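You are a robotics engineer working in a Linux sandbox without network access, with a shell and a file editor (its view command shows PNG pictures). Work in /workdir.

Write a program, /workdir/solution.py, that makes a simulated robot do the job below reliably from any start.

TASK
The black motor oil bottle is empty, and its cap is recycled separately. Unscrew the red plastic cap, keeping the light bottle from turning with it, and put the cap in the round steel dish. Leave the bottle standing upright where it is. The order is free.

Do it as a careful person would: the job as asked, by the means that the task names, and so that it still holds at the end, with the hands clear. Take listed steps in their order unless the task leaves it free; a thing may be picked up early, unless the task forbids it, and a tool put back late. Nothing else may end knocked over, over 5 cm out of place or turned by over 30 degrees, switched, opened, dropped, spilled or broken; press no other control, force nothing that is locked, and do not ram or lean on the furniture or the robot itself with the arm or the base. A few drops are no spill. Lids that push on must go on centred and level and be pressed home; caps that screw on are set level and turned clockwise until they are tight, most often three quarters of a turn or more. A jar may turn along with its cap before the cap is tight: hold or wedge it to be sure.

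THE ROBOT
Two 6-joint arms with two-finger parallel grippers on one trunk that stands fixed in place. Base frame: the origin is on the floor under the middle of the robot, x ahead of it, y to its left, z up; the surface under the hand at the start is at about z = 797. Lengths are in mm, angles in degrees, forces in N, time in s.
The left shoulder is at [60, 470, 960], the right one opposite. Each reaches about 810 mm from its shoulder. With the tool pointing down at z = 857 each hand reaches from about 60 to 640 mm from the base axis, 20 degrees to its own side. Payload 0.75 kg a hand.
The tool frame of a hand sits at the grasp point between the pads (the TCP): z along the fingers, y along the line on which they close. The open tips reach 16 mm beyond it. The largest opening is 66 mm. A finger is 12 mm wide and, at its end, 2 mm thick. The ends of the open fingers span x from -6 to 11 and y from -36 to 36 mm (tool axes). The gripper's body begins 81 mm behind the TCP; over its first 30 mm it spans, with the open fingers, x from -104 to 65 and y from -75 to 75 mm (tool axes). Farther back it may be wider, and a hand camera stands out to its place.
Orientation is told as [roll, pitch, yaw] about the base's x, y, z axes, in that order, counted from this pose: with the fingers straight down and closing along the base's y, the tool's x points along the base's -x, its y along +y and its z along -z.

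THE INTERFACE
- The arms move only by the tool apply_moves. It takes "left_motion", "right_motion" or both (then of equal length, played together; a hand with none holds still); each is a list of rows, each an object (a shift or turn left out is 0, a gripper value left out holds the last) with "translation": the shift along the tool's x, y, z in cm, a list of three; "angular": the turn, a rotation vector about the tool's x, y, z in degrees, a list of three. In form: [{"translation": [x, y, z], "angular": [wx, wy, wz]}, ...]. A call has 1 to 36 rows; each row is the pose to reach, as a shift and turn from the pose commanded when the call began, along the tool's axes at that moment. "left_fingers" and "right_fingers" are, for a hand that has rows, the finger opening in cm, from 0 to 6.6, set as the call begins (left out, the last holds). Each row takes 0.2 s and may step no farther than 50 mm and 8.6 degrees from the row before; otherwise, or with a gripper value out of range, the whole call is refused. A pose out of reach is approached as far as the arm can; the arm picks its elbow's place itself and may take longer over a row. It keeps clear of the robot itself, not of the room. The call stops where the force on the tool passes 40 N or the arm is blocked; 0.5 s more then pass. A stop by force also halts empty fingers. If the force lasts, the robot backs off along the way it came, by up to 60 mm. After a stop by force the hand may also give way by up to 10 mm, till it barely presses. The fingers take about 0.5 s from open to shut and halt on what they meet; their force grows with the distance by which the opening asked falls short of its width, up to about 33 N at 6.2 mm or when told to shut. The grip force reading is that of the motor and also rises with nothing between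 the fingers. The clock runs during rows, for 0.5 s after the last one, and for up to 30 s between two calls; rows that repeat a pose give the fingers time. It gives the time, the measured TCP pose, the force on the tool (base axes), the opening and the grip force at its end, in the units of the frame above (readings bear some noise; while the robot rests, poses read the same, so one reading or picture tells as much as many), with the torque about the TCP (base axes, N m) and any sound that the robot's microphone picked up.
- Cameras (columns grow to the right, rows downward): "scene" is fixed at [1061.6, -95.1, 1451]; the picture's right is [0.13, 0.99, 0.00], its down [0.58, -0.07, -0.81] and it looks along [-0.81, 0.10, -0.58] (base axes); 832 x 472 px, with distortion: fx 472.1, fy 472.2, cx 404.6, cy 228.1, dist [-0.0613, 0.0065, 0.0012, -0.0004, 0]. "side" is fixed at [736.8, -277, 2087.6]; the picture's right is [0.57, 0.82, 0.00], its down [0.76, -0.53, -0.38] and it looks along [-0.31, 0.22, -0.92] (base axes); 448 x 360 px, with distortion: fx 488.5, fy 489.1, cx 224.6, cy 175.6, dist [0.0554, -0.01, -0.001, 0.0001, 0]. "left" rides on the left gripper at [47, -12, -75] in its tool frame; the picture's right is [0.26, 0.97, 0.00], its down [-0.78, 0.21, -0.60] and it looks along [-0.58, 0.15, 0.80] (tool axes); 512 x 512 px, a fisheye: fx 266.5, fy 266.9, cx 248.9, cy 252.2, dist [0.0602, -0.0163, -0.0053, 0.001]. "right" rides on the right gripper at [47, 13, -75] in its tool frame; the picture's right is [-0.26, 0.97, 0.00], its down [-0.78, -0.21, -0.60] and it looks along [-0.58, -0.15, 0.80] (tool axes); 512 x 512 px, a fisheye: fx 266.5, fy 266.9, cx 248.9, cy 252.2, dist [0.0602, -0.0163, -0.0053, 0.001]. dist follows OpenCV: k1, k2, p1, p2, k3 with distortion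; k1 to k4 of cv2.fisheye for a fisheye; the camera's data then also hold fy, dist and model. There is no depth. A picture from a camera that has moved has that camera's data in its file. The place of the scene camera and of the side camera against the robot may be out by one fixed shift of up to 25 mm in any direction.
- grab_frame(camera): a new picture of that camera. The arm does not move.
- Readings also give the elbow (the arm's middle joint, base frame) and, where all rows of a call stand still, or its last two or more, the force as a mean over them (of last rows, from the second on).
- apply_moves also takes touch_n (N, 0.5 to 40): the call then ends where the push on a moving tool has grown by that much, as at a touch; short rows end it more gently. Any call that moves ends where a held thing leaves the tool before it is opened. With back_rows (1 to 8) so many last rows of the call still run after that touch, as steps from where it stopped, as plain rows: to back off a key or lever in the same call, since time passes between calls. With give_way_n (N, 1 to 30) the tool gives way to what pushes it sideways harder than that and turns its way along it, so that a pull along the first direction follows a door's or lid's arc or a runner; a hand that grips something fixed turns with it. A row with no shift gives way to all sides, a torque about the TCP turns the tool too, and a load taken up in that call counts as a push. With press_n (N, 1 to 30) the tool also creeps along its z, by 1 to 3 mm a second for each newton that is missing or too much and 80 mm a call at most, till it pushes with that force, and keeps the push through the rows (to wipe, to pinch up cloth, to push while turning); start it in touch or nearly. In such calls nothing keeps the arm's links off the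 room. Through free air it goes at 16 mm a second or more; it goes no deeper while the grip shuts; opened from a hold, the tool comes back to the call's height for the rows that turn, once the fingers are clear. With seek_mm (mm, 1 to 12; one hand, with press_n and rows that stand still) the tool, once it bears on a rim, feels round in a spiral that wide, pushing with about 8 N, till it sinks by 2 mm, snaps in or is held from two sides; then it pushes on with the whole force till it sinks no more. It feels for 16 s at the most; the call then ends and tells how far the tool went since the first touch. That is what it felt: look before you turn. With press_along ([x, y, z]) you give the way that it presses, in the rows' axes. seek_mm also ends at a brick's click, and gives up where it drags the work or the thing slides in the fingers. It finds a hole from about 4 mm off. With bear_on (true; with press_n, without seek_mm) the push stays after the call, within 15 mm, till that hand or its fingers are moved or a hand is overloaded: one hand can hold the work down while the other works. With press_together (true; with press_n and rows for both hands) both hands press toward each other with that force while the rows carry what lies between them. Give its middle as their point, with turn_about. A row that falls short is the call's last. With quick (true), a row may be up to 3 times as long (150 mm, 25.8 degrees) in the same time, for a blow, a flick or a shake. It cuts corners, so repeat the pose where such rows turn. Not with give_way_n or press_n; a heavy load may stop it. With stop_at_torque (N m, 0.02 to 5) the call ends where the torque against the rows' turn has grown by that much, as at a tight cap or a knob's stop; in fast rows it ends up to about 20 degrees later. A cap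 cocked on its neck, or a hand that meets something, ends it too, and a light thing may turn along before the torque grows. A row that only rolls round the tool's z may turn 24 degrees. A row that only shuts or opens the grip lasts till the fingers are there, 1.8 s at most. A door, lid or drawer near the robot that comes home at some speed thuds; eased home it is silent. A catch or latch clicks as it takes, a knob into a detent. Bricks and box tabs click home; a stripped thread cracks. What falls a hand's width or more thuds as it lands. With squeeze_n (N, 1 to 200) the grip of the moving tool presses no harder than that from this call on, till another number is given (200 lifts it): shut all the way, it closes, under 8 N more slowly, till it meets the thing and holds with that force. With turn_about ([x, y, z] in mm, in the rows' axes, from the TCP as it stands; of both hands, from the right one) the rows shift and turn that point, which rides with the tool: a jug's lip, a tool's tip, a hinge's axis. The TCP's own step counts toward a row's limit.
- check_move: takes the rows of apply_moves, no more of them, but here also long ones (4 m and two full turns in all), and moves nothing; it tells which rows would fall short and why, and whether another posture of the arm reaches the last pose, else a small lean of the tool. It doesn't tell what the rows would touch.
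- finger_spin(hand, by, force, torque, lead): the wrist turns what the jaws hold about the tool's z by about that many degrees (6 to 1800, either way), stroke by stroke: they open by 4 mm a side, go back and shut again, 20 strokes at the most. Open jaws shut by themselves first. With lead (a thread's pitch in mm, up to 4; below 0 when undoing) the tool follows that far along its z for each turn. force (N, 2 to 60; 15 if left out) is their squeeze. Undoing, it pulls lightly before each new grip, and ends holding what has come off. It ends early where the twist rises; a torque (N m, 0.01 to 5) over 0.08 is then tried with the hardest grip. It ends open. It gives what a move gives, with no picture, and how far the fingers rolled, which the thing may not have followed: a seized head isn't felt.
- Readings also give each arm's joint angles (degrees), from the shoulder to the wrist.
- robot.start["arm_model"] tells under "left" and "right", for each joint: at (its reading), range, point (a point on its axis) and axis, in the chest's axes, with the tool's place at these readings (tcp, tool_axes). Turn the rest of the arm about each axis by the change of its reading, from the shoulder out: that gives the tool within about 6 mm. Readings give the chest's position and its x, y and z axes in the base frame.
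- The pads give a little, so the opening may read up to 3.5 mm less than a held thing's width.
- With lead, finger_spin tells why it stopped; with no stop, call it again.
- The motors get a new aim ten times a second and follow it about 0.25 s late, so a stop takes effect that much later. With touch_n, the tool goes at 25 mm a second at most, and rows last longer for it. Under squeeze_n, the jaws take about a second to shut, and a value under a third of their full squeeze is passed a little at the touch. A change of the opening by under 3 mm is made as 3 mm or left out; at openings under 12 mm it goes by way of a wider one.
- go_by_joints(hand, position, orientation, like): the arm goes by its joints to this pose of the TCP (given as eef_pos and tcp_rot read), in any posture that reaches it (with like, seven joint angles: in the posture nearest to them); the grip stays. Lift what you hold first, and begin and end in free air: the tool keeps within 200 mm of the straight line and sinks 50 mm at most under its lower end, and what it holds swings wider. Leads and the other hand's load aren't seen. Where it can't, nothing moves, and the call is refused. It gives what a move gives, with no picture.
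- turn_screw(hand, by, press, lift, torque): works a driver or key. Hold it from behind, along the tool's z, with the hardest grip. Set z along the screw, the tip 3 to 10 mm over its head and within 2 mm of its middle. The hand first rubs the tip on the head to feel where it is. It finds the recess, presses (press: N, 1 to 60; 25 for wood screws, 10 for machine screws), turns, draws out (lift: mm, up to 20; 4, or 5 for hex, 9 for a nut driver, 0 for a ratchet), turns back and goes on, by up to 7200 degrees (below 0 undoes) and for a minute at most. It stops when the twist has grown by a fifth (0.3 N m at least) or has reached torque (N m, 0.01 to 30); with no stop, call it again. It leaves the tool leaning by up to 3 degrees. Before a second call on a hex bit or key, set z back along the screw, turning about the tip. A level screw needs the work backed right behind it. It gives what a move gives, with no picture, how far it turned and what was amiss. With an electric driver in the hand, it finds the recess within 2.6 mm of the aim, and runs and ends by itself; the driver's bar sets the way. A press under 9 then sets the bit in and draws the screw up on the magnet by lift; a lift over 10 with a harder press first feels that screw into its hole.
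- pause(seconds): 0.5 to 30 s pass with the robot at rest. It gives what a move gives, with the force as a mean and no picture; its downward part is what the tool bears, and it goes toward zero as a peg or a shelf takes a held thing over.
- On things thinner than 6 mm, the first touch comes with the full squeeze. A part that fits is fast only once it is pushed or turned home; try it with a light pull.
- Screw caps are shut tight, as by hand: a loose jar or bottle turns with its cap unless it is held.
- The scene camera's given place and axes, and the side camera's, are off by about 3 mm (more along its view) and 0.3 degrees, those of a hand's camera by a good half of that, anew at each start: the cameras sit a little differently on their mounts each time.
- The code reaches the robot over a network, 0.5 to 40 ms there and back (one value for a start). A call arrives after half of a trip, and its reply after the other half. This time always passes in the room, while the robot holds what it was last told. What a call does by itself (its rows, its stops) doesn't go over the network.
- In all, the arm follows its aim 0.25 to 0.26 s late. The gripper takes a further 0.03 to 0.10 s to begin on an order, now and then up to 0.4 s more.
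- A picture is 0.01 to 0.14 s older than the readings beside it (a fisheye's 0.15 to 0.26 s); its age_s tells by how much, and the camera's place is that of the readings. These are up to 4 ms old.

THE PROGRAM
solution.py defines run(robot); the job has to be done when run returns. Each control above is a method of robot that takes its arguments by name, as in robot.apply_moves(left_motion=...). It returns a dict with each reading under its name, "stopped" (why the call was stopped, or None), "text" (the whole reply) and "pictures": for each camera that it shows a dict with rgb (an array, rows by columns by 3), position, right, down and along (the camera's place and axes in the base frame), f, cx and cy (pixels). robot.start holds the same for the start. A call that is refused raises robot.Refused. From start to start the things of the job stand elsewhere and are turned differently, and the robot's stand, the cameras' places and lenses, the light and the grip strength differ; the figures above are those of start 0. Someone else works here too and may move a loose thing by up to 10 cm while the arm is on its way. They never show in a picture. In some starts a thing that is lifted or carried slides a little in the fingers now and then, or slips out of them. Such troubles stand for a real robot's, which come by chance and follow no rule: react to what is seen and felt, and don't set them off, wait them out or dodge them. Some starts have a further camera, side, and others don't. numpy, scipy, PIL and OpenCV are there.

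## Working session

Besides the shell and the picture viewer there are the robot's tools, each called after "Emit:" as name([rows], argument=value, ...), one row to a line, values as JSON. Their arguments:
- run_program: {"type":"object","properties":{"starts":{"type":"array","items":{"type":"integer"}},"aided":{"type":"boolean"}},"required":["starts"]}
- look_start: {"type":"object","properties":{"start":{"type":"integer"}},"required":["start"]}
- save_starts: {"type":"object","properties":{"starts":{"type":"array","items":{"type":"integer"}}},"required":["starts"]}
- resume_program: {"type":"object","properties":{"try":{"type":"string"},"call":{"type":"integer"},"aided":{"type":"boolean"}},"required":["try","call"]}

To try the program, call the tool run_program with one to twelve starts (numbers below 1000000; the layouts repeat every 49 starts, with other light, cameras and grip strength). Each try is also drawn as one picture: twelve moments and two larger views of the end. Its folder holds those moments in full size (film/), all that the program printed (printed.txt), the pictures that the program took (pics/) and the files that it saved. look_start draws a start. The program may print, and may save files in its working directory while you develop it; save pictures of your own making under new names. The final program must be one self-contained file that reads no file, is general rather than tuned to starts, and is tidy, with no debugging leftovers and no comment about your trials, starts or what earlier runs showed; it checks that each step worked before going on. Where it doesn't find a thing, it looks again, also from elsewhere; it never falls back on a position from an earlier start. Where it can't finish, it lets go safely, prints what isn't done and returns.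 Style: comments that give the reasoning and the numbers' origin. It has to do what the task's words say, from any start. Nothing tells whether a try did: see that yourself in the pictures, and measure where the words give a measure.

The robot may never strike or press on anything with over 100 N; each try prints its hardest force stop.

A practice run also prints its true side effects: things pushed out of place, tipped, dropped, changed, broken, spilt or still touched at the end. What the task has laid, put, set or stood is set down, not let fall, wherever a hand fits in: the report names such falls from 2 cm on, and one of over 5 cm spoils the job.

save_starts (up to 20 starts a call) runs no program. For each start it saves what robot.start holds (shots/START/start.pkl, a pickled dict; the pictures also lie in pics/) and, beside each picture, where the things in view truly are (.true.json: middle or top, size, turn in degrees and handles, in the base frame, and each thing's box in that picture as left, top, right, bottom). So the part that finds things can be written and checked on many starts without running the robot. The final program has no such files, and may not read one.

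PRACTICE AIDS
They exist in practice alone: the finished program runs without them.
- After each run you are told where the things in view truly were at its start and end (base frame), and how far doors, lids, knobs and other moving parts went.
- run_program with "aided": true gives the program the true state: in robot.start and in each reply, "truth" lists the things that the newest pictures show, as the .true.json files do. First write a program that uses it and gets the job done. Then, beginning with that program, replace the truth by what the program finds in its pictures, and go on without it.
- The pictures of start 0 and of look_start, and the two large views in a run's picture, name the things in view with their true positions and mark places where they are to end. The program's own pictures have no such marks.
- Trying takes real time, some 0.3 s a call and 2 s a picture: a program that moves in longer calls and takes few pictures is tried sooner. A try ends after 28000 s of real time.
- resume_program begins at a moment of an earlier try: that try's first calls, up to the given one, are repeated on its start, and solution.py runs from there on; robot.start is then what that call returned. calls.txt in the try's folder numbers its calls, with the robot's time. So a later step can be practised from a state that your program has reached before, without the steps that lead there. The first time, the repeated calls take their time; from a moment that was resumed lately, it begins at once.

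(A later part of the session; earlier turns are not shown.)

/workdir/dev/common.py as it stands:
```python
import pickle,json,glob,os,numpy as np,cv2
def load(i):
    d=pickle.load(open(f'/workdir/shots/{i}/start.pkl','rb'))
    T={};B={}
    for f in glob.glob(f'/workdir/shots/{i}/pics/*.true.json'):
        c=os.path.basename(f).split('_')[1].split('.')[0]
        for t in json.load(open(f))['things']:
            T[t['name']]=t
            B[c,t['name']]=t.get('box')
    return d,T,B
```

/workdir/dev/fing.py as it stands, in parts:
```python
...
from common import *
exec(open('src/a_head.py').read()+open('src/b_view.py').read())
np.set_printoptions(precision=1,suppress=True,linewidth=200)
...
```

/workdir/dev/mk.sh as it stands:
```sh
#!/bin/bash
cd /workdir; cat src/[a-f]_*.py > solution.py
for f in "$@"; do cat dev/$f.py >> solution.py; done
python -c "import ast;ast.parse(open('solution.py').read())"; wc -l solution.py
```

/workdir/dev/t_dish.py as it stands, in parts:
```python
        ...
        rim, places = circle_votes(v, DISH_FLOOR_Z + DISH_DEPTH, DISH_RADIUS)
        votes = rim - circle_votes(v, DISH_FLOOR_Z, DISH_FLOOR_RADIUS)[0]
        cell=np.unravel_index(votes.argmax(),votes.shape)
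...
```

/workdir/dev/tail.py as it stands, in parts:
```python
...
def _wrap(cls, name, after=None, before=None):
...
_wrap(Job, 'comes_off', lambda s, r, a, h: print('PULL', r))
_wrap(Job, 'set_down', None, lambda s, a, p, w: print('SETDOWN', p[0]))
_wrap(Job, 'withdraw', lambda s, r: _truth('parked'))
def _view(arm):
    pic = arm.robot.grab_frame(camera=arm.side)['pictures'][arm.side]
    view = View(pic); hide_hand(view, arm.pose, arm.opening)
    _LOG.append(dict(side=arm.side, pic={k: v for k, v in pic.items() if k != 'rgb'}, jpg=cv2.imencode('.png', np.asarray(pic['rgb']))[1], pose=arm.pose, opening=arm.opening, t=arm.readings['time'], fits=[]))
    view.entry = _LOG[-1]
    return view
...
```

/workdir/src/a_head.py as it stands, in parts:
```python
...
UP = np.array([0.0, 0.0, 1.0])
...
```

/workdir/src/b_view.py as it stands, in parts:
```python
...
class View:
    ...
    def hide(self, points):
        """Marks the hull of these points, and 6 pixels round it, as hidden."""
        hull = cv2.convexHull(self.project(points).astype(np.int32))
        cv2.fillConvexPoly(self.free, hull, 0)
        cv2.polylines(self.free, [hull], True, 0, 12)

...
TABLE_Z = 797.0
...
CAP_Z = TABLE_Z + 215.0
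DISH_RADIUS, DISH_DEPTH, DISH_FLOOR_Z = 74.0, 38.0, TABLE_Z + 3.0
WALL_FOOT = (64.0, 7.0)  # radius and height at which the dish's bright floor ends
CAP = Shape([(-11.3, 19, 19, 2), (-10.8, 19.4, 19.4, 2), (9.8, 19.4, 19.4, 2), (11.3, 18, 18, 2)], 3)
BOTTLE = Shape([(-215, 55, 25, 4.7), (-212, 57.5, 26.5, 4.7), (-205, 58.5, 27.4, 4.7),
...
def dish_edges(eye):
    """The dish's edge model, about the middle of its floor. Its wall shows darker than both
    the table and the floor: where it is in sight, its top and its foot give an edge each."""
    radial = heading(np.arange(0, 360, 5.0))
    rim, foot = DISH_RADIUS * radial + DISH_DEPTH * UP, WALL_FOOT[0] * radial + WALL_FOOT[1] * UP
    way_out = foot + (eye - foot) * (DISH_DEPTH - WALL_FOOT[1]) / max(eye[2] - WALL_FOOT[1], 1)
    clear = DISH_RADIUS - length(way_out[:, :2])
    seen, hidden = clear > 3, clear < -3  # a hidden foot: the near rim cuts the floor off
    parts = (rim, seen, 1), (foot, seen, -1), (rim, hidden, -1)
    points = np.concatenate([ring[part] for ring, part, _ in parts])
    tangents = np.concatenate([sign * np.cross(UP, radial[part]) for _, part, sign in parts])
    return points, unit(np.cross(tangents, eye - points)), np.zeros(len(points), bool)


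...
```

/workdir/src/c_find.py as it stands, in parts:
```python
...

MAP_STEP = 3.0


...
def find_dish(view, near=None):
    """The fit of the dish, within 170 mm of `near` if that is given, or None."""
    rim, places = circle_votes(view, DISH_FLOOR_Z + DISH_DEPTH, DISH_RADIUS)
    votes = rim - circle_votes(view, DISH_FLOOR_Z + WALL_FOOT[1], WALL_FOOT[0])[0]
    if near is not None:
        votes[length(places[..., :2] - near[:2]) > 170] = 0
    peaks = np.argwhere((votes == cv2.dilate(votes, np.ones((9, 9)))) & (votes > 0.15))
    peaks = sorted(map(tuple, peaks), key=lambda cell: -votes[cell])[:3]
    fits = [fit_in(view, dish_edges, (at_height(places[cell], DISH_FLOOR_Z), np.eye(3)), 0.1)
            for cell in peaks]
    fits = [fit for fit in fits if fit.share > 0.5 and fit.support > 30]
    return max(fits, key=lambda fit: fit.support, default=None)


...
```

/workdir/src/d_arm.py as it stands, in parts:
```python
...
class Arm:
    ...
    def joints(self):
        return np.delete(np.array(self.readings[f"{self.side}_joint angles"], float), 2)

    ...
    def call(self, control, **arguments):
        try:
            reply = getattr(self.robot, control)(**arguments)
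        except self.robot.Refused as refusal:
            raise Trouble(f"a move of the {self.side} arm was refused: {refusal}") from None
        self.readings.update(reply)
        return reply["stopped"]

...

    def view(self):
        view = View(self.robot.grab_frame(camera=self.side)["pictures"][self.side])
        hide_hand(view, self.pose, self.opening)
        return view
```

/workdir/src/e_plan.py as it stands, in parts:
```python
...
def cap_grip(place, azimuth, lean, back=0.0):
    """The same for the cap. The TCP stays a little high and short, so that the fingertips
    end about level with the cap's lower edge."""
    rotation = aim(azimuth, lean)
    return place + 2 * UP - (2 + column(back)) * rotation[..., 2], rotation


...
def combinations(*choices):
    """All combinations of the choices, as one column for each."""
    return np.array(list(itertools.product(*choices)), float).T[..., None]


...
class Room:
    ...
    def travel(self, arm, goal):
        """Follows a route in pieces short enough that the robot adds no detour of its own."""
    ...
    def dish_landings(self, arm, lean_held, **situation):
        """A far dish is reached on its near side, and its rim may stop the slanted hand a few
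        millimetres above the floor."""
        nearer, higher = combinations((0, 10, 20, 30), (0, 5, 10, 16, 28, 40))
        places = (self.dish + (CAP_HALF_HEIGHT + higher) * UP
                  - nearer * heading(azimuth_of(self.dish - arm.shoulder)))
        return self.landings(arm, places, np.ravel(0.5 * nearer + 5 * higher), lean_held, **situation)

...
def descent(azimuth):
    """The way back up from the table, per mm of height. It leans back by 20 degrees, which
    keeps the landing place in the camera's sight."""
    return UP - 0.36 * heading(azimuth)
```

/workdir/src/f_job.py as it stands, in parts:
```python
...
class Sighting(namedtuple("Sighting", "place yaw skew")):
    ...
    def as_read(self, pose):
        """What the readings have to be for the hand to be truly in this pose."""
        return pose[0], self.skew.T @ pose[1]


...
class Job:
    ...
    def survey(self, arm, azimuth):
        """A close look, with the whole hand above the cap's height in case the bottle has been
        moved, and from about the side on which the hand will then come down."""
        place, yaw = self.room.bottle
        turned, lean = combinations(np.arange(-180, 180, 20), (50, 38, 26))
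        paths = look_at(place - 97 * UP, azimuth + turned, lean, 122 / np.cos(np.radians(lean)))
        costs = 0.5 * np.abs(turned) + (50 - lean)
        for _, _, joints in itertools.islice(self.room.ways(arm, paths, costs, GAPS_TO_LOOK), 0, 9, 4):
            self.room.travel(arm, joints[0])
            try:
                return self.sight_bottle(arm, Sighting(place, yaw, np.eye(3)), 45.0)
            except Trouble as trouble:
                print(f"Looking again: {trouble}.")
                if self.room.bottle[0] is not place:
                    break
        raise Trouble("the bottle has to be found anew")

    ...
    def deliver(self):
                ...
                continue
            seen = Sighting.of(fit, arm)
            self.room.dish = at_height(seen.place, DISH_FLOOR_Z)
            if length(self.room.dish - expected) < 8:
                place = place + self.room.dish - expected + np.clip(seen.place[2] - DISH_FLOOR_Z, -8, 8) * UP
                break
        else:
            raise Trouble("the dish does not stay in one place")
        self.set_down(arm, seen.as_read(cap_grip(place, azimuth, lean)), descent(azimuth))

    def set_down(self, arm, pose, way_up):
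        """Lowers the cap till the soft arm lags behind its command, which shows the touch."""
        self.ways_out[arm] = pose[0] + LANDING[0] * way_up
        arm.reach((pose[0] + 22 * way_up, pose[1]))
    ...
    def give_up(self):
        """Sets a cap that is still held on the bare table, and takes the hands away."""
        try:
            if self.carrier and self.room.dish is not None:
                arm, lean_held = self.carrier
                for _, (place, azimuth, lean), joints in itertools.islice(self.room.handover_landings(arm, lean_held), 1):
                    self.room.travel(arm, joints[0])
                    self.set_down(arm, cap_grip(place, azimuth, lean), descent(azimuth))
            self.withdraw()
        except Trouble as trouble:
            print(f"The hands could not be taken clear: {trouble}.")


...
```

```bash
cd /workdir; python - <<'E'
import re
def sub(f,a,b,n=1):
    s=open(f).read(); assert s.count(a)>=1,(f,a); open(f,'w').write(s.replace(a,b))
f='src/b_view.py'
sub(f,'''DISH_RADIUS, DISH_DEPTH, DISH_FLOOR_Z = 74.0, 38.0, TABLE_Z + 3.0
WALL_FOOT = (64.0, 7.0)  # radius and height at which the dish's bright floor ends
''','''DISH_RADIUS, FLOOR_RADIUS, DISH_DEPTH = 74.0, 62.5, 28.0
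DISH_FLOOR_Z = TABLE_Z + 14.0  # the dish stands on a foot
''')
sub(f,'''DISH_DEPTH * UP, WALL_FOOT[0] * radial + WALL_FOOT[1] * UP
    way_out = foot + (eye - foot) * (DISH_DEPTH - WALL_FOOT[1]) / max(eye[2] - WALL_FOOT[1], 1)
''','''DISH_DEPTH * UP, FLOOR_RADIUS * radial
    way_out = foot + (eye - foot) * DISH_DEPTH / max(eye[2], 1)
''')
f='src/c_find.py'
sub(f,'DISH_FLOOR_Z + WALL_FOOT[1], WALL_FOOT[0])','DISH_FLOOR_Z, FLOOR_RADIUS)')
sub('src/f_job.py','WALL_FOOT[0]','FLOOR_RADIUS')
E
cat dev/t_find.py; cat dev/t_dish.py; cat dev/t_plan.py
```

```text
import sys,time; sys.path.insert(0,'dev')
from common import *
exec(''.join(open('src/'+f).read() for f in ('a_head.py','b_view.py','c_find.py')))
np.set_printoptions(precision=0,suppress=True,linewidth=200)
for i in range(36):
    d,T,B=load(i); s='%2d'%i; t0=time.time()
    for cam in ('scene','side','left','right'):
        v=View(d['pictures'][cam])
        if v.fisheye:
            hide_hand(v,(np.array(d[cam+'_eef_pos']),Rotation.from_euler('xyz',d[cam+'_tcp_rot'],degrees=True).as_matrix()@TOOL_DOWN),66)
        if sys.argv[1]=='b':
            f=find_bottle(v)
            s+=' | '+('%-34s'%'-' if f is None else '%4.0f %4.0f %4.0f y%4.0f s%.2f %.2f %3.0f '%(*(f.pose[0]-T['lid']['centre']),wrap(azimuth_of(f.pose[1][:,0])-T['motor oil bottle']['yaw'],180),f.share,f.cap_share,f.support))
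        elif sys.argv[1]=='d':
            f=find_dish(v)
            s+=' | '+('%-25s'%'-' if f is None else '%4.0f %4.0f %4.0f s%.2f %3.0f '%(*(f.pose[0]-at_height(T['steel parts dish']['centre'],800)),f.share,f.support))
        else:
            f=find_loose_cap(v)
            s+=' | '+('%-25s'%'-' if f is None else '%4.0f %4.0f %4.0f s%.2f %3.0f '%(*(f.pose[0]),f.share,f.support))
    print(s,'%.1fs'%(time.time()-t0))
import sys,time; sys.path.insert(0,'dev')
from common import *
exec(''.join(open('src/'+f).read() for f in ('a_head.py','b_view.py','c_find.py')))
o=[]
for i in (0,2,5,8,16,21):
    d,T,B=load(i); c=at_height(T['steel parts dish']['centre'],800); row=[]
    for cam in ('scene','side','right'):
        v=View(d['pictures'][cam])
        if v.fisheye:
            hide_hand(v,(np.array(d[cam+'_eef_pos']),Rotation.from_euler('xyz',d[cam+'_tcp_rot'],degrees=True).as_matrix()@TOOL_DOWN),66)
        rim, places = circle_votes(v, DISH_FLOOR_Z + DISH_DEPTH, DISH_RADIUS)
        votes = rim - circle_votes(v, DISH_FLOOR_Z, DISH_FLOOR_RADIUS)[0]
        cell=np.unravel_index(votes.argmax(),votes.shape)
        print(i,cam,places[cell][:2]-c[:2],votes.max(),rim[cell])
        f=fit_in(v,dish_edges,(at_height(places[cell],800),np.eye(3)),.1)
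        p,out,e,s,_=find_edges(v,f.pose,dish_edges,3)
        u=v.project(f.pose[0]+p@f.pose[1].T); m=v.project(c+20*UP).round(); W=150 if cam!='side' else 90; k=300/W
        im=cv2.resize(cv2.getRectSubPix(np.ascontiguousarray(d['pictures'][cam]['rgb'][...,::-1]),(W,W),tuple(m)),(300,300),interpolation=cv2.INTER_CUBIC)
        for a,b,ss in zip(u,e,s):
            cv2.circle(im,tuple(((a-m)*k+149.5).round().astype(int).tolist()),1,(0,255,0) if ss>.5 else (0,0,255),-1)
        cv2.putText(im,'%.2f'%f.share,(5,20),0,.6,(0,255,255),1)
        row.append(im)
    o.append(np.vstack(row))
cv2.imwrite('dev/v.png',np.hstack(o))
import sys,time,glob; sys.path.insert(0,'dev')
from common import *
exec(''.join(open(f).read() for f in sorted(glob.glob('src/[a-e]_*.py'))))
np.set_printoptions(precision=0,suppress=True,linewidth=200)
def setq(arm,q):
    arm.readings[arm.side+'_joint angles']=np.insert(q,2,0)
for i in map(int,sys.argv[1:]) if sys.argv[1:] else range(36):
    d,T,B=load(i); t0=time.time()
    arms=[Arm(None,s,d) for s in ('left','right')]; room=Room(arms)
    for a in arms: room.route(a,PARKED); setq(a,PARKED)
    room.views=[View(d['pictures'][c]) for c in ('scene','side')]
    room.bottle=(np.array(T['lid']['centre']),T['motor oil bottle']['yaw']); room.dish=at_height(T['steel parts dish']['centre'],800)
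    try:
        p=room.plan()
        if p is None: raise Trouble('none')
        s='%2d %3.0f %s lean %s q%s sh%s | %s %d q%s'%(i,p.cost,p.holder.side[0],np.array(p.hold[1:]),p.hold_joints,p.shift[:2],p.stroke[0]-azimuth_of(room.bottle[0]+p.shift-p.capper.shoulder),p.stroke[1],p.stroke_joints)
        l=next(room.dish_landings(p.capper if np.less(*room.dish_costs(p.capper,p.stroke[1])) else p.holder,p.stroke[1],other=PARKED),None)
        s+=' | %s '%('dish' if np.less(*room.dish_costs(p.capper,p.stroke[1])) else 'HAND')+('none' if l is None else '%3.0f off %.0f up %.0f lean %d q4 %.0f'%(l[0],length((l[1][0]-room.dish)[:2]),l[1][0][2]-811,l[1][2],l[2][-1][2]))
        print(s,'%.1fs'%(time.time()-t0))
    except Trouble as e: print(i,e)
```

```bash
cd /workdir; sed -i "s/\['centre'\],800)/['centre'],811)/; s/\[2\]-811/[2]-822/" dev/t_find.py dev/t_plan.py dev/t_dish.py; (python dev/t_find.py d > /tmp/d.txt &) ; python dev/t_plan.py; cat /tmp/d.txt
```

```text
 0  55 l lean [ 75. 104.] q[ 61.   8. 146.  21. -50.  -9.] sh[0. 0.] | [-20.  20.] 40 q[ 51.  21.  68.  21.  56. -34.] | dish   9 off 0 up 0 lean 40 q4 59 0.6s
 1  88 l lean [ 75. 104.] q[ 11.   6. 149. -70. -65.  24.] sh[0. 0.] | [-20.  20.] 56 q[ 55.  25.  72.  41.  38. -52.] | dish  20 off 0 up 0 lean 46 q4 71 0.2s
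 2  86 l lean [ 87. 104.] q[ 82.  38. 105. -90.  86. 143.] sh[0. 0.] | [-20.  20.] 48 q[ 49.  23.  69.  29.  47. -41.] | dish  13 off 0 up 0 lean 40 q4 64 0.6s
 3  59 l lean [ 75. 118.] q[ 88.  38.  93. -76.  83. 131.] sh[0. 0.] | [-28.  28.] 40 q[ 49.  17.  73.  28.  59. -46.] | dish  10 off 0 up 0 lean 40 q4 66 0.5s
 4  64 l lean [ 75. 104.] q[  14.   32.  102.   75.   84. -133.] sh[0. 0.] | [-20.  20.] 48 q[ 52.  21.  73.  30.  46. -42.] | dish  18 off 10 up 0 lean 40 q4 58 0.1s
 5  38 l lean [ 75. 104.] q[ 58.  -0. 160.  -5. -55.   2.] sh[0. 0.] | [-38.  38.] 40 q[ 54.  21.  68.  33.  67. -57.] | dish  11 off 0 up 0 lean 40 q4 68 0.2s
 6 109 r lean [ 75. 104.] q[ 56.  35.  94. -68. -44.  47.] sh[0. 0.] | [-82.  -8.] 40 q[ 45. -36. 129.  13.  49. -20.] | HAND  13 off 0 up 0 lean 28 q4 83 0.2s
 7  64 l lean [ 75. 104.] q[ 24.  20. 124. -66. -56.  34.] sh[0. 0.] | [-20.  20.] 48 q[ 45.  21.  73.  30.  46. -42.] | dish  15 off 0 up 0 lean 34 q4 66 0.2s
 8 246 l lean [ 75. 104.] q[ 29.  13. 138. -24. -47.  12.] sh[-71. -97.] | [-20.  20.] 40 q[ 46.  19.  71.  21.  55. -34.] | dish  36 off 10 up 0 lean 46 q4 52 1.5s
 9  47 l lean [ 75. 104.] q[ 65.   3. 155.  20. -54.  -8.] sh[0. 0.] | [-28.  28.] 40 q[ 54.  21.  69.  27.  60. -45.] | dish  10 off 0 up 0 lean 34 q4 78 0.2s
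10 105 r lean [ 75. 104.] q[ 73.  32. 101.  59. -41. -41.] sh[0. 0.] | [-82.  -8.] 40 q[ 41.  -5. 103.  11.  43. -17.] | HAND  10 off 0 up 0 lean 40 q4 55 0.3s
11 249 l lean [ 75. 104.] q[  -3.   36.   93.   78.   81. -128.] sh[-103. -147.] | [-28.  28.] 48 q[ 43.  23.  70.  36.  52. -53.] | dish  15 off 0 up 0 lean 34 q4 64 1.2s
12  81 l lean [ 87. 104.] q[ 49.  26. 133.   7. -67.  -3.] sh[0. 0.] | [-28.  27.] 56 q[ 39.  24.  73.  49.  45. -64.] | dish  20 off 0 up 0 lean 46 q4 72 0.1s
13  78 r lean [ 75. 104.] q[ 96.  30. 104. -92.  66. 132.] sh[0. 0.] | [-82.  -7.] 40 q[ 57. -14. 112.  11.  43. -18.] | dish  51 off 10 up 0 lean 52 q4 55 0.4s
14  61 l lean [ 87. 104.] q[ 79.  47.  84. -95.  80. 131.] sh[0. 0.] | [-28.  27.] 40 q[ 39.  19.  70.  27.  60. -45.] | dish   8 off 0 up 0 lean 40 q4 63 0.4s
15 241 l lean [ 87. 104.] q[ 74.  39. 102. -85.  90. 141.] sh[ -64. -102.] | [-20.  20.] 40 q[ 51.  21.  67.  21.  56. -34.] | dish  11 off 0 up 0 lean 34 q4 65 3.4s
16  87 l lean [ 87. 104.] q[ 75.  30. 123.  65. -75. -24.] sh[0. 0.] | [-28.  28.] 56 q[ 42.  23.  75.  50.  45. -65.] | dish  20 off 0 up 0 lean 52 q4 81 0.2s
17 116 r lean [ 75. 104.] q[ 50.  30. 105.   1. -30.  -1.] sh[0. 0.] | [-42.  12.] 40 q[ 46.  14.  78. -15.  50.  23.] | HAND  10 off 0 up 0 lean 40 q4 67 0.1s
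18  46 l lean [ 75. 104.] q[  24.   28.  108.   97.   63. -135.] sh[0. 0.] | [-38.  38.] 48 q[ 38.  22.  72.  43.  61. -66.] | dish  14 off 0 up 0 lean 34 q4 71 0.2s
19 111 r lean [ 75. 104.] q[ 63.  26. 112.  34. -38. -23.] sh[0. 0.] | [-68.   8.] 40 q[ 49.   6.  90. -10.  45.  15.] | HAND  11 off 0 up 0 lean 34 q4 70 0.3s
20  49 l lean [ 75. 104.] q[  22.   52.   62.   69.   99. -117.] sh[0. 0.] | [-38.  37.] 40 q[ 44.  24.  63.  32.  68. -56.] | dish  17 off 10 up 0 lean 40 q4 55 0.3s
21  60 r lean [ 75. 104.] q[  33.   36.   93.   96.   58. -127.] sh[0. 0.] | [-68.   8.] 40 q[ 51.   2.  95. -10.  44.  16.] | dish  35 off 10 up 0 lean 52 q4 57 0.2s
22 120 l lean [ 87. 104.] q[ 81.  42.  96. -89.  87. 138.] sh[0. 0.] | [-20.  20.] 48 q[ 47.  23.  71.  29.  46. -41.] | dish  44 off 10 up 0 lean 52 q4 56 0.4s
23 262 l lean [ 75. 118.] q[ 68.  24. 120. -91.  71. 143.] sh[ -86. -135.] | [-20.  20.] 40 q[ 50.  20.  70.  21.  56. -34.] | dish  21 off 20 up 0 lean 40 q4 55 2.1s
24  60 l lean [ 87. 104.] q[ 70.  40. 101.  60. -64. -34.] sh[0. 0.] | [-38.  38.] 48 q[ 30.  23.  70.  43.  61. -65.] | dish  15 off 0 up 0 lean 34 q4 62 0.3s
25  69 l lean [ 75. 118.] q[ 93.  28. 113. -78.  80. 141.] sh[0. 0.] | [-35.   5.] 40 q[62. 17. 74.  6. 49. -9.] | dish  12 off 0 up 0 lean 40 q4 55 0.5s
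26 124 r lean [ 75. 118.] q[ 88.  20. 130.  77. -65. -31.] sh[0. 0.] | [-38.  38.] 40 q[ 75.  21.  68. -33.  67.  57.] | HAND  11 off 0 up 0 lean 40 q4 67 0.2s
27  82 l lean [ 87. 104.] q[ 57.  28. 128.  25. -65. -10.] sh[0. 0.] | [-28.  27.] 56 q[ 37.  23.  75.  50.  45. -65.] | dish  20 off 0 up 0 lean 52 q4 66 0.1s
28  34 l lean [ 75. 104.] q[  25.   34.   98.   87.   70. -129.] sh[0. 0.] | [-52.  22.] 40 q[ 45.  13.  80.  25.  54. -40.] | dish   8 off 0 up 0 lean 40 q4 60 0.2s
29 139 r lean [ 87. 104.] q[ 69.  30. 124.  45. -68. -18.] sh[0. 0.] | [-38.  38.] 48 q[ 67.  24.  69. -42.  61.  65.] | HAND  20 off 0 up 0 lean 46 q4 55 0.2s
30 117 r lean [ 75. 104.] q[ 54.  26. 113.  -2. -34.   1.] sh[0. 0.] | [-68.   8.] 40 q[ 48.   5.  91. -10.  45.  15.] | HAND  27 off 10 up 0 lean 46 q4 56 0.1s
31  71 l lean [ 75. 104.] q[ 24.   4. 154. -51. -60.  18.] sh[0. 0.] | [-28.  28.] 56 q[ 51.  23.  76.  50.  45. -65.] | dish  20 off 0 up 0 lean 46 q4 71 0.2s
32 103 l lean [ 75. 104.] q[ 42.  15. 134. -11. -44.   6.] sh[0. 0.] | [-20.  20.] 48 q[ 44.  23.  69.  29.  47. -41.] | dish  41 off 10 up 0 lean 46 q4 50 0.1s
33  36 l lean [ 75. 104.] q[  27.   47.   72.   73.   90. -120.] sh[0. 0.] | [-68.   8.] 40 q[ 54.   5.  91.  10.  45. -15.] | dish  11 off 0 up 0 lean 34 q4 75 0.6s
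34  54 l lean [ 87. 104.] q[ 87.  44.  90. -86.  90. 135.] sh[0. 0.] | [-38.  38.] 40 q[ 44.  22.  67.  33.  67. -57.] | dish  12 off 0 up 0 lean 34 q4 61 1.0s
35 122 r lean [ 75. 118.] q[ 75.  47.  74. -87.  65. 118.] sh[0. 0.] | [-52.  22.] 40 q[ 53.  14.  78. -24.  55.  40.] | HAND  11 off 0 up 0 lean 34 q4 64 0.3s
 0 |   -3   -3   19 s0.73  79  |  -10   -9   10 s0.82 118  | -                         |   17  -23   -4 s0.77  64  0.4s
 1 |   -9   -7   14 s0.81  93  |  -11   -7   14 s0.71 102  | -                         |   13   17   14 s0.77  83  0.3s
 2 |   -4    5   10 s0.83  85  |    3   10   12 s0.76 110  | -                         |   14   19   18 s0.81  88  0.3s
 3 |  -10   -9   12 s0.84  96  |  -11   -4   12 s0.76 110  | -                         |   19  -12   11 s0.84  91  0.3s
 4 |  -10   -8    5 s0.94 100  |   -5   -9   14 s0.81 116  | -                         |    8    2    5 s0.75  81  0.3s
 5 |   -0   -8   13 s0.73  82  |   -4  -10   15 s0.74 107  | -                         |   -0  -21   -5 s0.80  83  0.3s
 6 |    7   -2    4 s0.79  83  |   -7   -3   12 s0.71 103  | -                         | -                         0.3s
 7 |  -11    7   10 s0.80  90  |   -9   -2   12 s0.73 104  | -                         |  -10   -5   -7 s0.82  87  0.3s
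 8 |  -10   -0   13 s0.74  79  |   -7   -2   11 s0.68  97  | -                         | -                         0.3s
 9 |   -9  -15    3 s0.77  82  |   -1   -9   13 s0.73 104  | -                         |  -23  -18  -22 s0.79  86  0.3s
10 |   -8    4   16 s0.74  85  |   -8    4   15 s0.71 102  | -                         |   -3   29   -2 s0.72  77  0.3s
11 |   -7   -1    6 s0.79  84  |   -6    5   11 s0.70 101  | -                         |   18   15    6 s0.71  77  0.3s
12 |   -9  -13   15 s0.86 124  |  -10   -1   14 s0.72 104  | -                         |   21   10   13 s0.67  72  0.3s
13 |   -4   -1   16 s0.77  83  |   -3    2    8 s0.83  85  | -                         |    0  -16  -16 s0.68  64  0.3s
14 |    5    1    6 s0.84  90  |    6   -2    9 s0.81  86  | -                         |    5  -37   -2 s0.69  74  0.3s
15 |   -2   -3    8 s0.80 106  |   -3   -2   11 s0.71 102  | -                         |   -6    5   -4 s0.85  91  0.3s
16 |    9   -4   11 s0.77  82  |    4   -3   12 s0.87 126  | -                         |   18  -13   17 s0.77  84  0.3s
17 |   -3    7    9 s0.74  74  |  -11    6   12 s0.82 117  | -                         |   21   -9    8 s0.71  77  0.3s
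18 |    2    3   12 s0.78 113  |    5    6   11 s0.67  80  | -                         |   18   -6    4 s0.63  68  0.3s
19 |   -5    2   15 s0.89  93  |   -7   -6   12 s0.71 102  | -                         |    4   -2    1 s0.83  90  0.3s
20 |    3   -8   11 s0.82  95  |    5   -6   14 s0.73 106  | -                         |    5   -2   -6 s0.80  58  0.3s
21 |    6   -3   15 s0.86  92  |    5   -6    8 s0.81 117  | -                         |   27  -27   -3 s0.78  65  0.3s
22 |    4    4   13 s0.70  73  |    5   -1   12 s0.69  99  | -                         |   17  -22    8 s0.58  62  0.3s
23 |   14   -6   17 s0.73  79  |    0   -5   13 s0.80 115  | -                         |   -2  -34    2 s0.76  82  0.3s
24 |    5  -10    8 s0.75  96  |    2   -6   17 s0.68  98  | -                         |   20   -0    9 s0.66  70  0.3s
25 |   -3   -3   14 s0.79  79  |   -5   -4   17 s0.73 105  | -                         |   28  -21    5 s0.73  78  0.3s
26 |  -13    4   11 s0.70 101  |  -12    0   16 s0.69  99  | -                         |  -10   20   -2 s0.64  68  0.3s
27 |  -11    4   11 s0.84  91  |   -6    2   16 s0.69 100  | -                         |  -13   23   -5 s0.81  86  0.3s
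28 |  -14    8   12 s0.84  84  |  -10   -3   15 s0.75 108  | -                         |   -4   20    3 s0.79  84  0.3s
29 |   -0    5    8 s0.83  90  |   -1    6   13 s0.84 121  | -                         |  -20   -3  -11 s0.61  65  0.3s
30 |   -0    8   15 s0.84  89  |    1    8   12 s0.71 103  | -                         |  -12    4  -12 s0.62  66  0.3s
31 |    5  -10   12 s0.80 115  |    8    2   11 s0.72 103  | -                         |  -25   10  -17 s0.76  82  0.3s
32 |   -2    4   10 s0.78  96  |    0    6   12 s0.65  94  | -                         |  -19    7  -21 s0.64  69  0.3s
33 |   -7    4   11 s0.78  78  |   -7    4   13 s0.76 109  | -                         |   15  -11    2 s0.88  95  0.3s
34 |  -10    2   12 s0.79  84  |   -8    3    9 s0.81 117  | -                         |   -8    4  -10 s0.82  78  0.3s
35 |   -4   -1    5 s0.85  91  |   -2    4    9 s0.69 100  | -                         |    2    6   -6 s0.59  63  0.3s
```

```bash
cd /workdir; grep -n "FLOOR_RADIUS\|WALL_FOOT" src/*.py; cat > dev/edit.py <<'E'
def sub(f,a,b):
    f='/workdir/src/'+f
    s=open(f).read(); assert s.count(a)==1,(f,s.count(a),a); open(f,'w').write(s.replace(a,b))
E
python - <<'E'
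exec(open('/workdir/dev/edit.py').read())
sub('d_arm.py','''    def view(self):
        view =''','''    def view(self):
        """The hand's picture is up to 0.26 s older than the readings, so the arm rests first."""
        self.call("pause", seconds=0.5)
        view =''')
sub('c_find.py','''MAP_STEP = 3.0
''','''def find_held_cap(view, pose, lean):
    """The pose, in the tool's frame, of a cap that was gripped at this lean and may have slid
    since. The cap is then masked, as it hides part of the room."""
    guess = pose[0] + 5 * pose[1][:, 2], pose[1] @ aim(0, lean).T
    fit = Fit(view, LOOSE_CAP, guess, (10, 10, 10, 15, 15, 15), (30, 20, 12, 8, 5, 3))
    place, rotation = fit.pose if fit.share > 0.6 else guess
    view.hide(place + CAP.points.reshape(-1, 3) @ rotation.T)
    return (place - pose[0]) @ pose[1], pose[1].T @ rotation


MAP_STEP = 3.0
''')
sub('e_plan.py','''        """A far dish is reached on its near side, and its rim may stop the slanted hand a few
        millimetres above the floor."""
        nearer, higher = combinations((0, 10, 20, 30), (0, 5, 10, 16, 28, 40))
''','''        """A far dish is reached on its near side, where its rim may stop the slanted hand a few
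        millimetres above the floor."""
        nearer, higher = combinations((0, 10, 20, 30), (0, 5, 10, 15))
''')
sub('f_job.py','''            self.room.travel(arm, joints[0])
            if own > handed_over:
                break
            fit = find_dish(arm.view(), self.room.dish)
''','''            self.room.travel(arm, joints[0])
            view = arm.view()
            held = find_held_cap(view, arm.pose, lean_held)
            if own > handed_over:
                break
            fit = find_dish(view, self.room.dish)
''')
sub('f_job.py','''        self.set_down(arm, seen.as_read(cap_grip(place, azimuth, lean)), descent(azimuth))

    def set_down(self, arm, pose, way_up):
        """Lowers the cap till the soft arm lags behind its command, which shows the touch."""
''','''        self.set_down(arm, seen.as_read((place, aim(azimuth, lean))), held, descent(azimuth))

    def set_down(self, arm, goal, held, way_up):
        """Lowers the cap, which sits at `held` in the tool's frame, to the place and with the
        tool's rotation in `goal`, till the soft arm lags behind its command: that is the touch."""
        level = abs((goal[1] @ held[1])[2, 2])
        hang = CAP_HALF_HEIGHT * (level - 1) + CAP_RADIUS * np.sqrt(max(1 - level**2, 0))  # if tilted
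        pose = goal[0] + hang * UP - goal[1] @ held[0], goal[1]
''')
sub('f_job.py','''                    self.set_down(arm, cap_grip(place, azimuth, lean), descent(azimuth))''',
'''                    held = find_held_cap(arm.view(), arm.pose, lean_held)
                    self.set_down(arm, (place, aim(azimuth, lean)), held, descent(azimuth))''')
s=open('/workdir/dev/tail.py').read()
s=s.replace("_wrap(Job, 'set_down', None, lambda s, a, p, w: print('SETDOWN', p[0]))","_wrap(Job, 'set_down', None, lambda s, a, p, h, w: print('SETDOWN', p[0], 'held', h[0]))")
s=s.replace("def _view(arm):\n","def _view(arm):\n    arm.call('pause', seconds=0.5)\n")
open('/workdir/dev/tail.py','w').write(s)
E
dev/mk.sh tail
```

```text
src/b_view.py:107:DISH_RADIUS, FLOOR_RADIUS, DISH_DEPTH = 74.0, 62.5, 28.0
src/b_view.py:148:    rim, foot = DISH_RADIUS * radial + DISH_DEPTH * UP, FLOOR_RADIUS * radial
src/c_find.py:116:    votes = rim - circle_votes(view, DISH_FLOOR_Z, FLOOR_RADIUS)[0]
src/f_job.py:70:            if any(length((spot - dish.pose[0])[:2]) < FLOOR_RADIUS for spot in spots):
1366 solution.py
```

Emit:
run_program(starts=[0,6,8,13], aided=true)

```text
start 0: the program ran to its end; ended at 162 s after 153 calls; force stops 0; side effects: none; picture: runs/011_start0/film.png
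truly, at the start (base frame, mm): motor oil bottle middle [384.0, 64.0, 908.0], turned 136.0 degrees; lid middle [384.0, 64.0, 1012.0], turned 136.0 degrees; steel parts dish middle [578.0, -24.0, 818.0], turned -167.0 degrees
truly, at the end (base frame, mm): motor oil bottle middle [385.0, 62.0, 909.0], turned 136.0 degrees; lid middle [580.0, -25.0, 822.0], turned 19.0 degrees; steel parts dish middle [578.0, -24.0, 818.0], turned -167.0 degrees
truly, parts that move: flashlight button slides from 0 (shut) to 2 (open) mm: -0 at the start, -0 to -0 on the way, -0 at the end
 r travel at [547.3 -70.6 943.5] e [-0.1 -0.1  3. ] [ 0.1 -0.2  0.2] F 6 q4 69 w 37.6 
   #19 find_dish (array([573.9, -21.7, 810.4]), 'yaw 0.0', 'tilt', array([ 1.7, -0.8]), 's 0.82 0.00 n 76', 'lev', array([577.9, -23.5, 810.6]))
  t131 r travel at [544.5 -53.  938.5] e [-1.1 -1.6 -2. ] [-0.4  0.5  0.1] F 20 q4 69 w 37.6 
   #20 find_dish (array([575.4, -19.3, 811.6]), 'yaw 0.0', 'tilt', array([ 1.3, -1.2]), 's 0.83 0.00 n 84', 'lev', array([578.3, -22. , 811.6]))
SETDOWN [578.3 -22.  822.6] held [2.6 1.7 4.7]
  t135 r follow at [573.8 -29.1 853.7] e [1.1 0.2 3. ] [-0.  -0.3 -0.2] F 21 q4 61 w 37.6 
  t136 r follow at [573.6 -28.1 853.5] e [0.9 1.2 2.8] [ 0.4 -0.3 -0.1] F 7 q4 61 w 37.6 
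  t138 r follow at [577.9 -25.7 828.5] e [-0.8 -1.6 -0.2] [-0.1  0.2 -0.1] F 24 q4 58 w 37.6 
  t139 r follow at [579.2 -24.9 828.5] e [ 0.5 -0.8  3.8] [ 0.3 -0.3 -0.1] F 18 q4 58 w 37.6 
  t140 r follow at [580.1 -24.1 828.3] e [1.4 0.  7.6] [ 0.5 -0.4 -0.2] F 20 q4 58 w 37.6 
  t141 r fing54 at [579.2 -22.7 828.2] e [0.5 1.4 7.5] [ 0.5 -0.5 -0.1] F 16 q4 58 w 53.6 
      truth  mot [385.0, 62.0, 909.0] y136.0 t0 | lid [580.0, -25.0, 822.0] y19.0 t0 | ste [578.0, -24.0, 818.0] y-167.0 t0 |
  t145 r follow at [546.3 -52.  942.2] e [-1.1 -0.9 -1.5] [-0.1  0.   0.1] F 19 q4 69 w 53.6 
  t148 r travel at [ 287.9 -408.3 1136. ] e [1.1 0.9 0.1] [-0.  -0.3  0.1] F 14 q4 100 w 53.6 
  t150 r fing66 at [ 286.9 -410.2 1135.8] e [ 0.1 -1.  -0.1] [ 0.   0.  -0.3] F 10 q4 100 w 65.6 
      truth  mot [385.0, 62.0, 909.0] y136.0 t0 | lid [580.0, -25.0, 822.0] y19.0 t0 | ste [578.0, -24.0, 818.0] y-167.0 t0 |
  t151 l follow at [365.3  85.4 904.4] e [ 0.6 -0.2  1.6] [-0.4 -0.2 -0. ] F 7 q4 132 w 54.2 
  t153 l fing66 at [365.3  86.2 902.7] e [ 0.6  0.6 -0.1] [-0.3  0.2 -0.1] F 4 q4 132 w 66.0 
      truth  mot [385.0, 62.0, 909.0] y136.0 t0 | lid [580.0, -25.0, 822.0] y19.0 t0 | ste [578.0, -24.0, 818.0] y-167.0 t0 |
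  t156 l follow at [315.1 134.9 923.5] e [1.1 1.6 2.1] [-0.4 -0.1  0.1] F 15 q4 146 w 66.0 
RELEASED True
      truth  mot [385.0, 62.0, 909.0] y136.0 t0 | lid [580.0, -25.0, 822.0] y19.0 t0 | ste [578.0, -24.0, 818.0] y-167.0 t0 |
  t162 l travel at [ 287.5  408.8 1134.4] e [ 0.7 -0.4 -1.5] [-0.1  0.  -0. ] F 12 q4 100 w 66.0 
      truth parked mot [385.0, 62.0, 909.0] y136.0 t0 | lid [580.0, -25.0, 822.0] y19.0 t0 | ste [578.0, -24.0, 818.0] y-167.0 t0 |
GLANCE t162 in the dish (array([ 385.1,   66.5, 1012. ]), '317') [568.4 -33.4 811. ] None
The cap lies in the dish.

start 6: the program ran to its end; ended at 322 s after 295 calls; force stops 8, the hardest at 62 N; side effects: none; picture: runs/011_start6/film.png
truly, at the start (base frame, mm): motor oil bottle middle [270.0, 195.0, 908.0], turned -82.0 degrees; lid middle [270.0, 195.0, 1012.0], turned -83.0 degrees; steel parts dish middle [554.0, -156.0, 818.0], turned -9.0 degrees
truly, at the end (base frame, mm): motor oil bottle middle [270.0, 195.0, 909.0], turned -82.0 degrees; lid middle [277.0, -96.0, 808.0], turned -121.0 degrees; steel parts dish middle [554.0, -156.0, 818.0], turned -9.0 degrees
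7 1135.5] e [-1.5  0.5 -0.4] [-0.2  0.3 -0. ] F 1 q4 100 w 65.6 
  t295 r follow at [ 278.2 -143.3  935. ] e [-1.5 -4.9  8.5] [0.1 0.4 0.9] F 8 q4 123 w 52.8 
  t298 r travel at [ 287.  -409.  1135.3] e [ 0.2  0.2 -0.6] [0.1 0.  0.4] F 8 q4 100 w 52.8 
  t299 r fing66 at [ 287.4 -410.3 1136.3] e [ 0.6 -1.1  0.4] [-0.2 -0.1 -0.1] F 7 q4 100 w 65.8 
      truth  mot [270.0, 195.0, 909.0] y-82.0 t0 | lid [277.0, -96.0, 808.0] y-121.0 t0 | ste [554.0, -156.0, 818.0] y-9.0 t0 |
      truth parked mot [270.0, 195.0, 909.0] y-82.0 t0 | lid [277.0, -96.0, 808.0] y-121.0 t0 | ste [554.0, -156.0, 818.0] y-9.0 t0 |
GLANCE t299 on the table (array([ 254.8,  215.2, 1012. ]), '105') [ 547.1 -159.5  811. ] [268.3 -97.4 806.8]
  t304 r travel at [ 277.4 -140.8  926.5] e [ 1.1 -1.4 -0. ] [ 0.1 -0.5 -0.2] F 11 q4 124 w 65.8 
   #36 find_loose_cap (array([277. , -92. , 808.6]), 'yaw 8.5', 'tilt', array([2.2, 0.3]), 's 0.92 0.92 n 38', 'lev', array([281.4, -91.3, 809. ]))
  t308 r follow at [ 279.6 -114.1  871.6] e [-1.7  0.3 -0.6] [-0.2  0.1  0. ] F 12 q4 122 w 65.8 
   #37 find_loose_cap (array([278.7, -93.5, 808.9]), 'yaw 8.9', 'tilt', array([3.2, 0.8]), 's 0.95 0.95 n 41', 'lev', array([282.2, -92.7, 809.2]))
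  t311 r follow at [ 279.6 -104.6  841. ] e [-1.2  0.1  0.5] [-0.2  0.  -0. ] F 13 q4 122 w 65.8 
   #38 find_loose_cap (array([280.1, -93.9, 808.5]), 'yaw 9.0', 'tilt', array([3.4, 1. ]), 's 0.91 0.91 n 39', 'lev', array([282.1, -93.4, 808.7]))
  t314 r follow at [280.1 -98.8 819.8] e [0. 0. 0.] [0. 0. 0.] F 5 q4 122 w 65.8 stopped in row 5 (right hand): the force on the tool passed its limit at 40 N (the readings are from after the stop); the commanded pose is now the measured one
Starting afresh: the right arm did not arrive (stopped in row 5 (right hand): the force on the tool passed its limit at 40 N (the readings are from after the stop); the commanded pose is now the measured one).
GLANCE t314 on the table (array([ 254.8,  215.2, 1012. ]), '105') [ 547.2 -159.5  811. ] [284.1 -99.5 805.7]
  t314 l travel at [ 285.3  409.7 1135.5] e [-1.5  0.5 -0.4] [-0.2  0.3 -0. ] F 1 q4 100 w 65.6 
  t318 r follow at [ 274.9 -140.   923.4] e [-1.4 -0.6 -3.1] [-0.2  0.4  0.3] F 9 q4 124 w 65.8 
  t322 r travel at [ 287.2 -408.1 1135.1] e [ 0.4  1.1 -0.8] [0.3 0.1 0.3] F 12 q4 100 w 65.8 
      truth parked mot [270.0, 195.0, 909.0] y-82.0 t0 | lid [277.0, -96.0, 808.0] y-121.0 t0 | ste [554.0, -156.0, 818.0] y-9.0 t0 |
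Not done: the cap is off the bottle but not in the dish.

start 8: the program ran to its end; ended at 184 s after 162 calls; force stops 0; side effects: none; picture: runs/011_start8/film.png
truly, at the start (base frame, mm): motor oil bottle middle [496.0, 124.0, 908.0], turned -47.0 degrees; lid middle [496.0, 124.0, 1012.0], turned -47.0 degrees; steel parts dish middle [683.0, -101.0, 818.0], turned 172.0 degrees
truly, at the end (base frame, mm): motor oil bottle middle [501.0, 125.0, 908.0], turned -46.0 degrees; lid middle [678.0, -107.0, 822.0], turned -175.0 degrees; steel parts dish middle [682.0, -102.0, 818.0], turned 173.0 degrees
truly, parts that move: lockout tail cap turns from 0 (shut) to 90 (open) degrees: 0 at the start, 0 to 0 on the way, 0 at the end
travel at [ 630.2 -130.1  941.6] e [-0.8 -0.3  1.2] [-0.1  0.1  0.3] F 8 q4 67 w 37.8 
   #21 find_dish (array([ 681.2, -106.7,  809.6]), 'yaw -0.0', 'tilt', array([-0.4, -1. ]), 's 0.68 0.00 n 70', 'lev', array([ 680.3, -108.9,  808.8]))
SETDOWN [ 671.7 -114.   819.8] held [ 3.1  0.6 -0.7]
  t149 r follow at [ 665.3 -115.7  846.1] e [-2.2  1.6 -2.6] [0.1 0.3 0.1] F 25 q4 58 w 37.8 
  t150 r follow at [ 668.6 -116.1  850.9] e [1.1 1.2 2.2] [-0.1 -0.5 -0.1] F 12 q4 57 w 37.8 
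  t152 r follow at [ 675.3 -114.2  830. ] e [ 1.  -1.   3.3] [ 0.4 -0.4 -0.2] F 26 q4 54 w 37.8 
  t153 r follow at [ 675.7 -114.   830. ] e [ 1.4 -0.8  7.3] [ 0.4 -0.4 -0.2] F 27 q4 54 w 37.8 
  t156 r fing54 at [ 675.2 -112.5  830.4] e [0.9 0.7 7.7] [ 0.1 -0.7  0.2] F 3 q4 54 w 53.6 
      truth  mot [430.0, 29.0, 909.0] y-46.0 t0 | lid [677.0, -107.0, 822.0] y-174.0 t0 | ste [682.0, -101.0, 818.0] y174.0 t0 |
  t160 r follow at [ 640.  -137.4  944.2] e [ 1.3 -3.   2.5] [ 0.5 -0.1 -0.2] F 25 q4 67 w 53.6 
  t163 r travel at [ 287.5 -409.1 1137. ] e [0.7 0.1 1.1] [-0.1 -0.3  0.2] F 13 q4 100 w 53.6 
  t164 r fing66 at [ 286.5 -410.2 1136.9] e [-0.3 -1.   1. ] [-0.  -0.  -0.1] F 9 q4 100 w 65.7 
      truth  mot [430.0, 28.0, 909.0] y-46.0 t0 | lid [678.0, -107.0, 822.0] y-175.0 t0 | ste [682.0, -102.0, 818.0] y173.0 t0 |
  t166 l follow at [418.9  70.5 917.7] e [-0.4 -0.2 -1.7] [0.1 0.3 0. ] F 18 q4 121 w 53.6 
  t170 l follow at [489.4 167.1 918.4] e [-1.  -0.3 -1. ] [ 0.1 -0.2 -0.2] F 6 q4 124 w 53.6 
  t172 l follow at [490.9 167.3 914. ] e [ 0.5 -0.1  2.6] [-0.2 -0.2  0.1] F 9 q4 124 w 53.6 
  t173 l follow at [491.4 167.3 913.1] e [ 1.  -0.1  3.7] [-0.5 -0.6  0.1] F 8 q4 124 w 53.6 
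  t174 l fing66 at [491.4 167.6 911.1] e [1.  0.2 1.7] [-0.3 -0.3  0.1] F 5 q4 124 w 65.7 
      truth  mot [501.0, 125.0, 908.0] y-46.0 t0 | lid [678.0, -107.0, 822.0] y-175.0 t0 | ste [682.0, -102.0, 818.0] y173.0 t0 |
  t177 l follow at [438.4 213.2 927.9] e [ 0.2 -0.2 -0.1] [-0.2 -0.3  0.1] F 17 q4 139 w 65.7 
RELEASED True
      truth  mot [501.0, 125.0, 908.0] y-46.0 t0 | lid [678.0, -107.0, 822.0] y-175.0 t0 | ste [682.0, -102.0, 818.0] y173.0 t0 |
  t184 l travel at [ 287.1  408.7 1135. ] e [ 0.3 -0.5 -0.9] [-0.2 -0.  -0.2] F 9 q4 100 w 65.7 
      truth parked mot [501.0, 125.0, 908.0] y-46.0 t0 | lid [678.0, -107.0, 822.0] y-175.0 t0 | ste [682.0, -102.0, 818.0] y173.0 t0 |
GLANCE t184 in the dish (array([ 511.4,  148.9, 1012. ]), '319') [ 675.8 -103.3  811. ] None
The cap lies in the dish.

start 13: the program ran to its end; ended at 180 s after 191 calls; force stops 0; side effects: none; picture: runs/011_start13/film.png
truly, at the start (base frame, mm): motor oil bottle middle [281.0, 69.0, 908.0], turned -155.0 degrees; lid middle [281.0, 69.0, 1012.0], turned -155.0 degrees; steel parts dish middle [637.0, 20.0, 818.0], turned -82.0 degrees
truly, at the end (base frame, mm): motor oil bottle middle [281.0, 71.0, 908.0], turned -154.0 degrees; lid middle [650.0, 27.0, 822.0], turned 177.0 degrees; steel parts dish middle [638.0, 21.0, 818.0], turned -82.0 degrees
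truly, parts that move: lockout tail cap turns from 0 (shut) to 90 (open) degrees: 0 at the start, 0 to 0 on the way, 0 at the end
n one place.
GLANCE t153 None (array([ 295.3,   56.6, 1012. ]), '21') [633.1  18.7 811. ] None
  t155 l fing0  at [611.6  68.6 941.9] e [0.3 0.8 1.7] [-0.  -0.2  0.3] F 22 q4 67 w 37.9 
      truth  mot [281.0, 71.0, 908.0] y-154.0 t0 | lid [603.0, 53.0, 945.0] y172.0 t15 | ste [637.0, 20.0, 818.0] y-82.0 t0 |
  t158 l travel at [ 287.6  408.3 1136.7] e [ 0.8 -0.9  0.8] [-0.1 -0.4 -0.3] F 13 q4 100 w 37.9 
  t158 r travel at [ 285.6 -409.6 1140.2] e [-1.2 -0.4  4.3] [ 0.3 -0.6 -0.2] F 2 q4 99 w 65.9 
      truth parked mot [281.0, 71.0, 908.0] y-154.0 t0 | lid [291.0, 410.0, 1138.0] y-158.0 t33 | ste [637.0, 20.0, 818.0] y-82.0 t0 |
GLANCE t158 None (array([ 295.3,   56.6, 1012. ]), '21') [634.   21.9 811. ] None
  t162 l travel at [591.4  55.5 940.2] e [-0.9  1.1 -0.2] [ 0.4  0.5 -0. ] F 23 q4 63 w 37.9 
   #25 find_dish (array([634.9,  30.3, 805.3]), 'yaw -0.1', 'tilt', array([3.9, 1.6]), 's 0.80 0.00 n 83', 'lev', array([644.1,  34.1, 807.8]))
  t163 l travel at [601.6  64.8 941.6] e [-0.1 -0.9  1.2] [-0.  -0.2 -0. ] F 12 q4 63 w 37.9 
   #26 find_dish (array([637.6,  29.6, 804.9]), 'yaw -0.1', 'tilt', array([5. , 2.3]), 's 0.70 0.00 n 72', 'lev', array([649.5,  35.1, 807.3]))
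SETDOWN [641.5  41.1 818.3] held [ 4.8 -6.2 -4.9]
  t167 l follow at [641.9  48.3 840. ] e [-2.4  1.6 -0.4] [0.3 0.1 0. ] F 33 q4 43 w 37.9 
  t168 l follow at [644.8  46.6 841.1] e [ 0.5 -0.1  0.7] [ 0.1  0.1 -0.1] F 16 q4 40 w 37.9 
  t170 l follow at [652.8  39.8 828.8] e [ 2.2 -2.2 10.4] [-1.  -0.7 -0.1] F 32 q4 35 w 37.9 
  t172 l fing54 at [653.2  39.1 828.6] e [ 2.6 -2.9 10.2] [-0.7 -0.9  0.1] F 31 q4 34 w 53.9 
      truth  mot [281.0, 71.0, 908.0] y-154.0 t0 | lid [650.0, 27.0, 822.0] y177.0 t0 | ste [638.0, 21.0, 818.0] y-82.0 t0 |
  t175 l follow at [619.1  67.5 934.1] e [1.7 0.8 0.7] [-0.3 -0.   0.1] F 30 q4 54 w 53.9 
  t178 l travel at [ 287.4  408.4 1136.7] e [ 0.6 -0.8  0.8] [-0.3 -0.3 -0.1] F 14 q4 100 w 53.9 
  t180 l fing66 at [ 286.3  409.9 1136.4] e [-0.5  0.7  0.5] [-0.1 -0.2  0.2] F 9 q4 100 w 65.9 
      truth  mot [281.0, 71.0, 908.0] y-154.0 t0 | lid [650.0, 27.0, 822.0] y177.0 t0 | ste [638.0, 21.0, 818.0] y-82.0 t0 |
  t180 r travel at [ 285.4 -409.5 1140.6] e [-1.4 -0.3  4.7] [ 0.3 -0.7 -0.2] F 2 q4 99 w 65.9 
      truth parked mot [281.0, 71.0, 908.0] y-154.0 t0 | lid [650.0, 27.0, 822.0] y177.0 t0 | ste [638.0, 21.0, 818.0] y-82.0 t0 |
GLANCE t180 in the dish (array([ 295.3,   56.6, 1012. ]), '21') [634.4  20.  811. ] None
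The cap lies in the dish.
```

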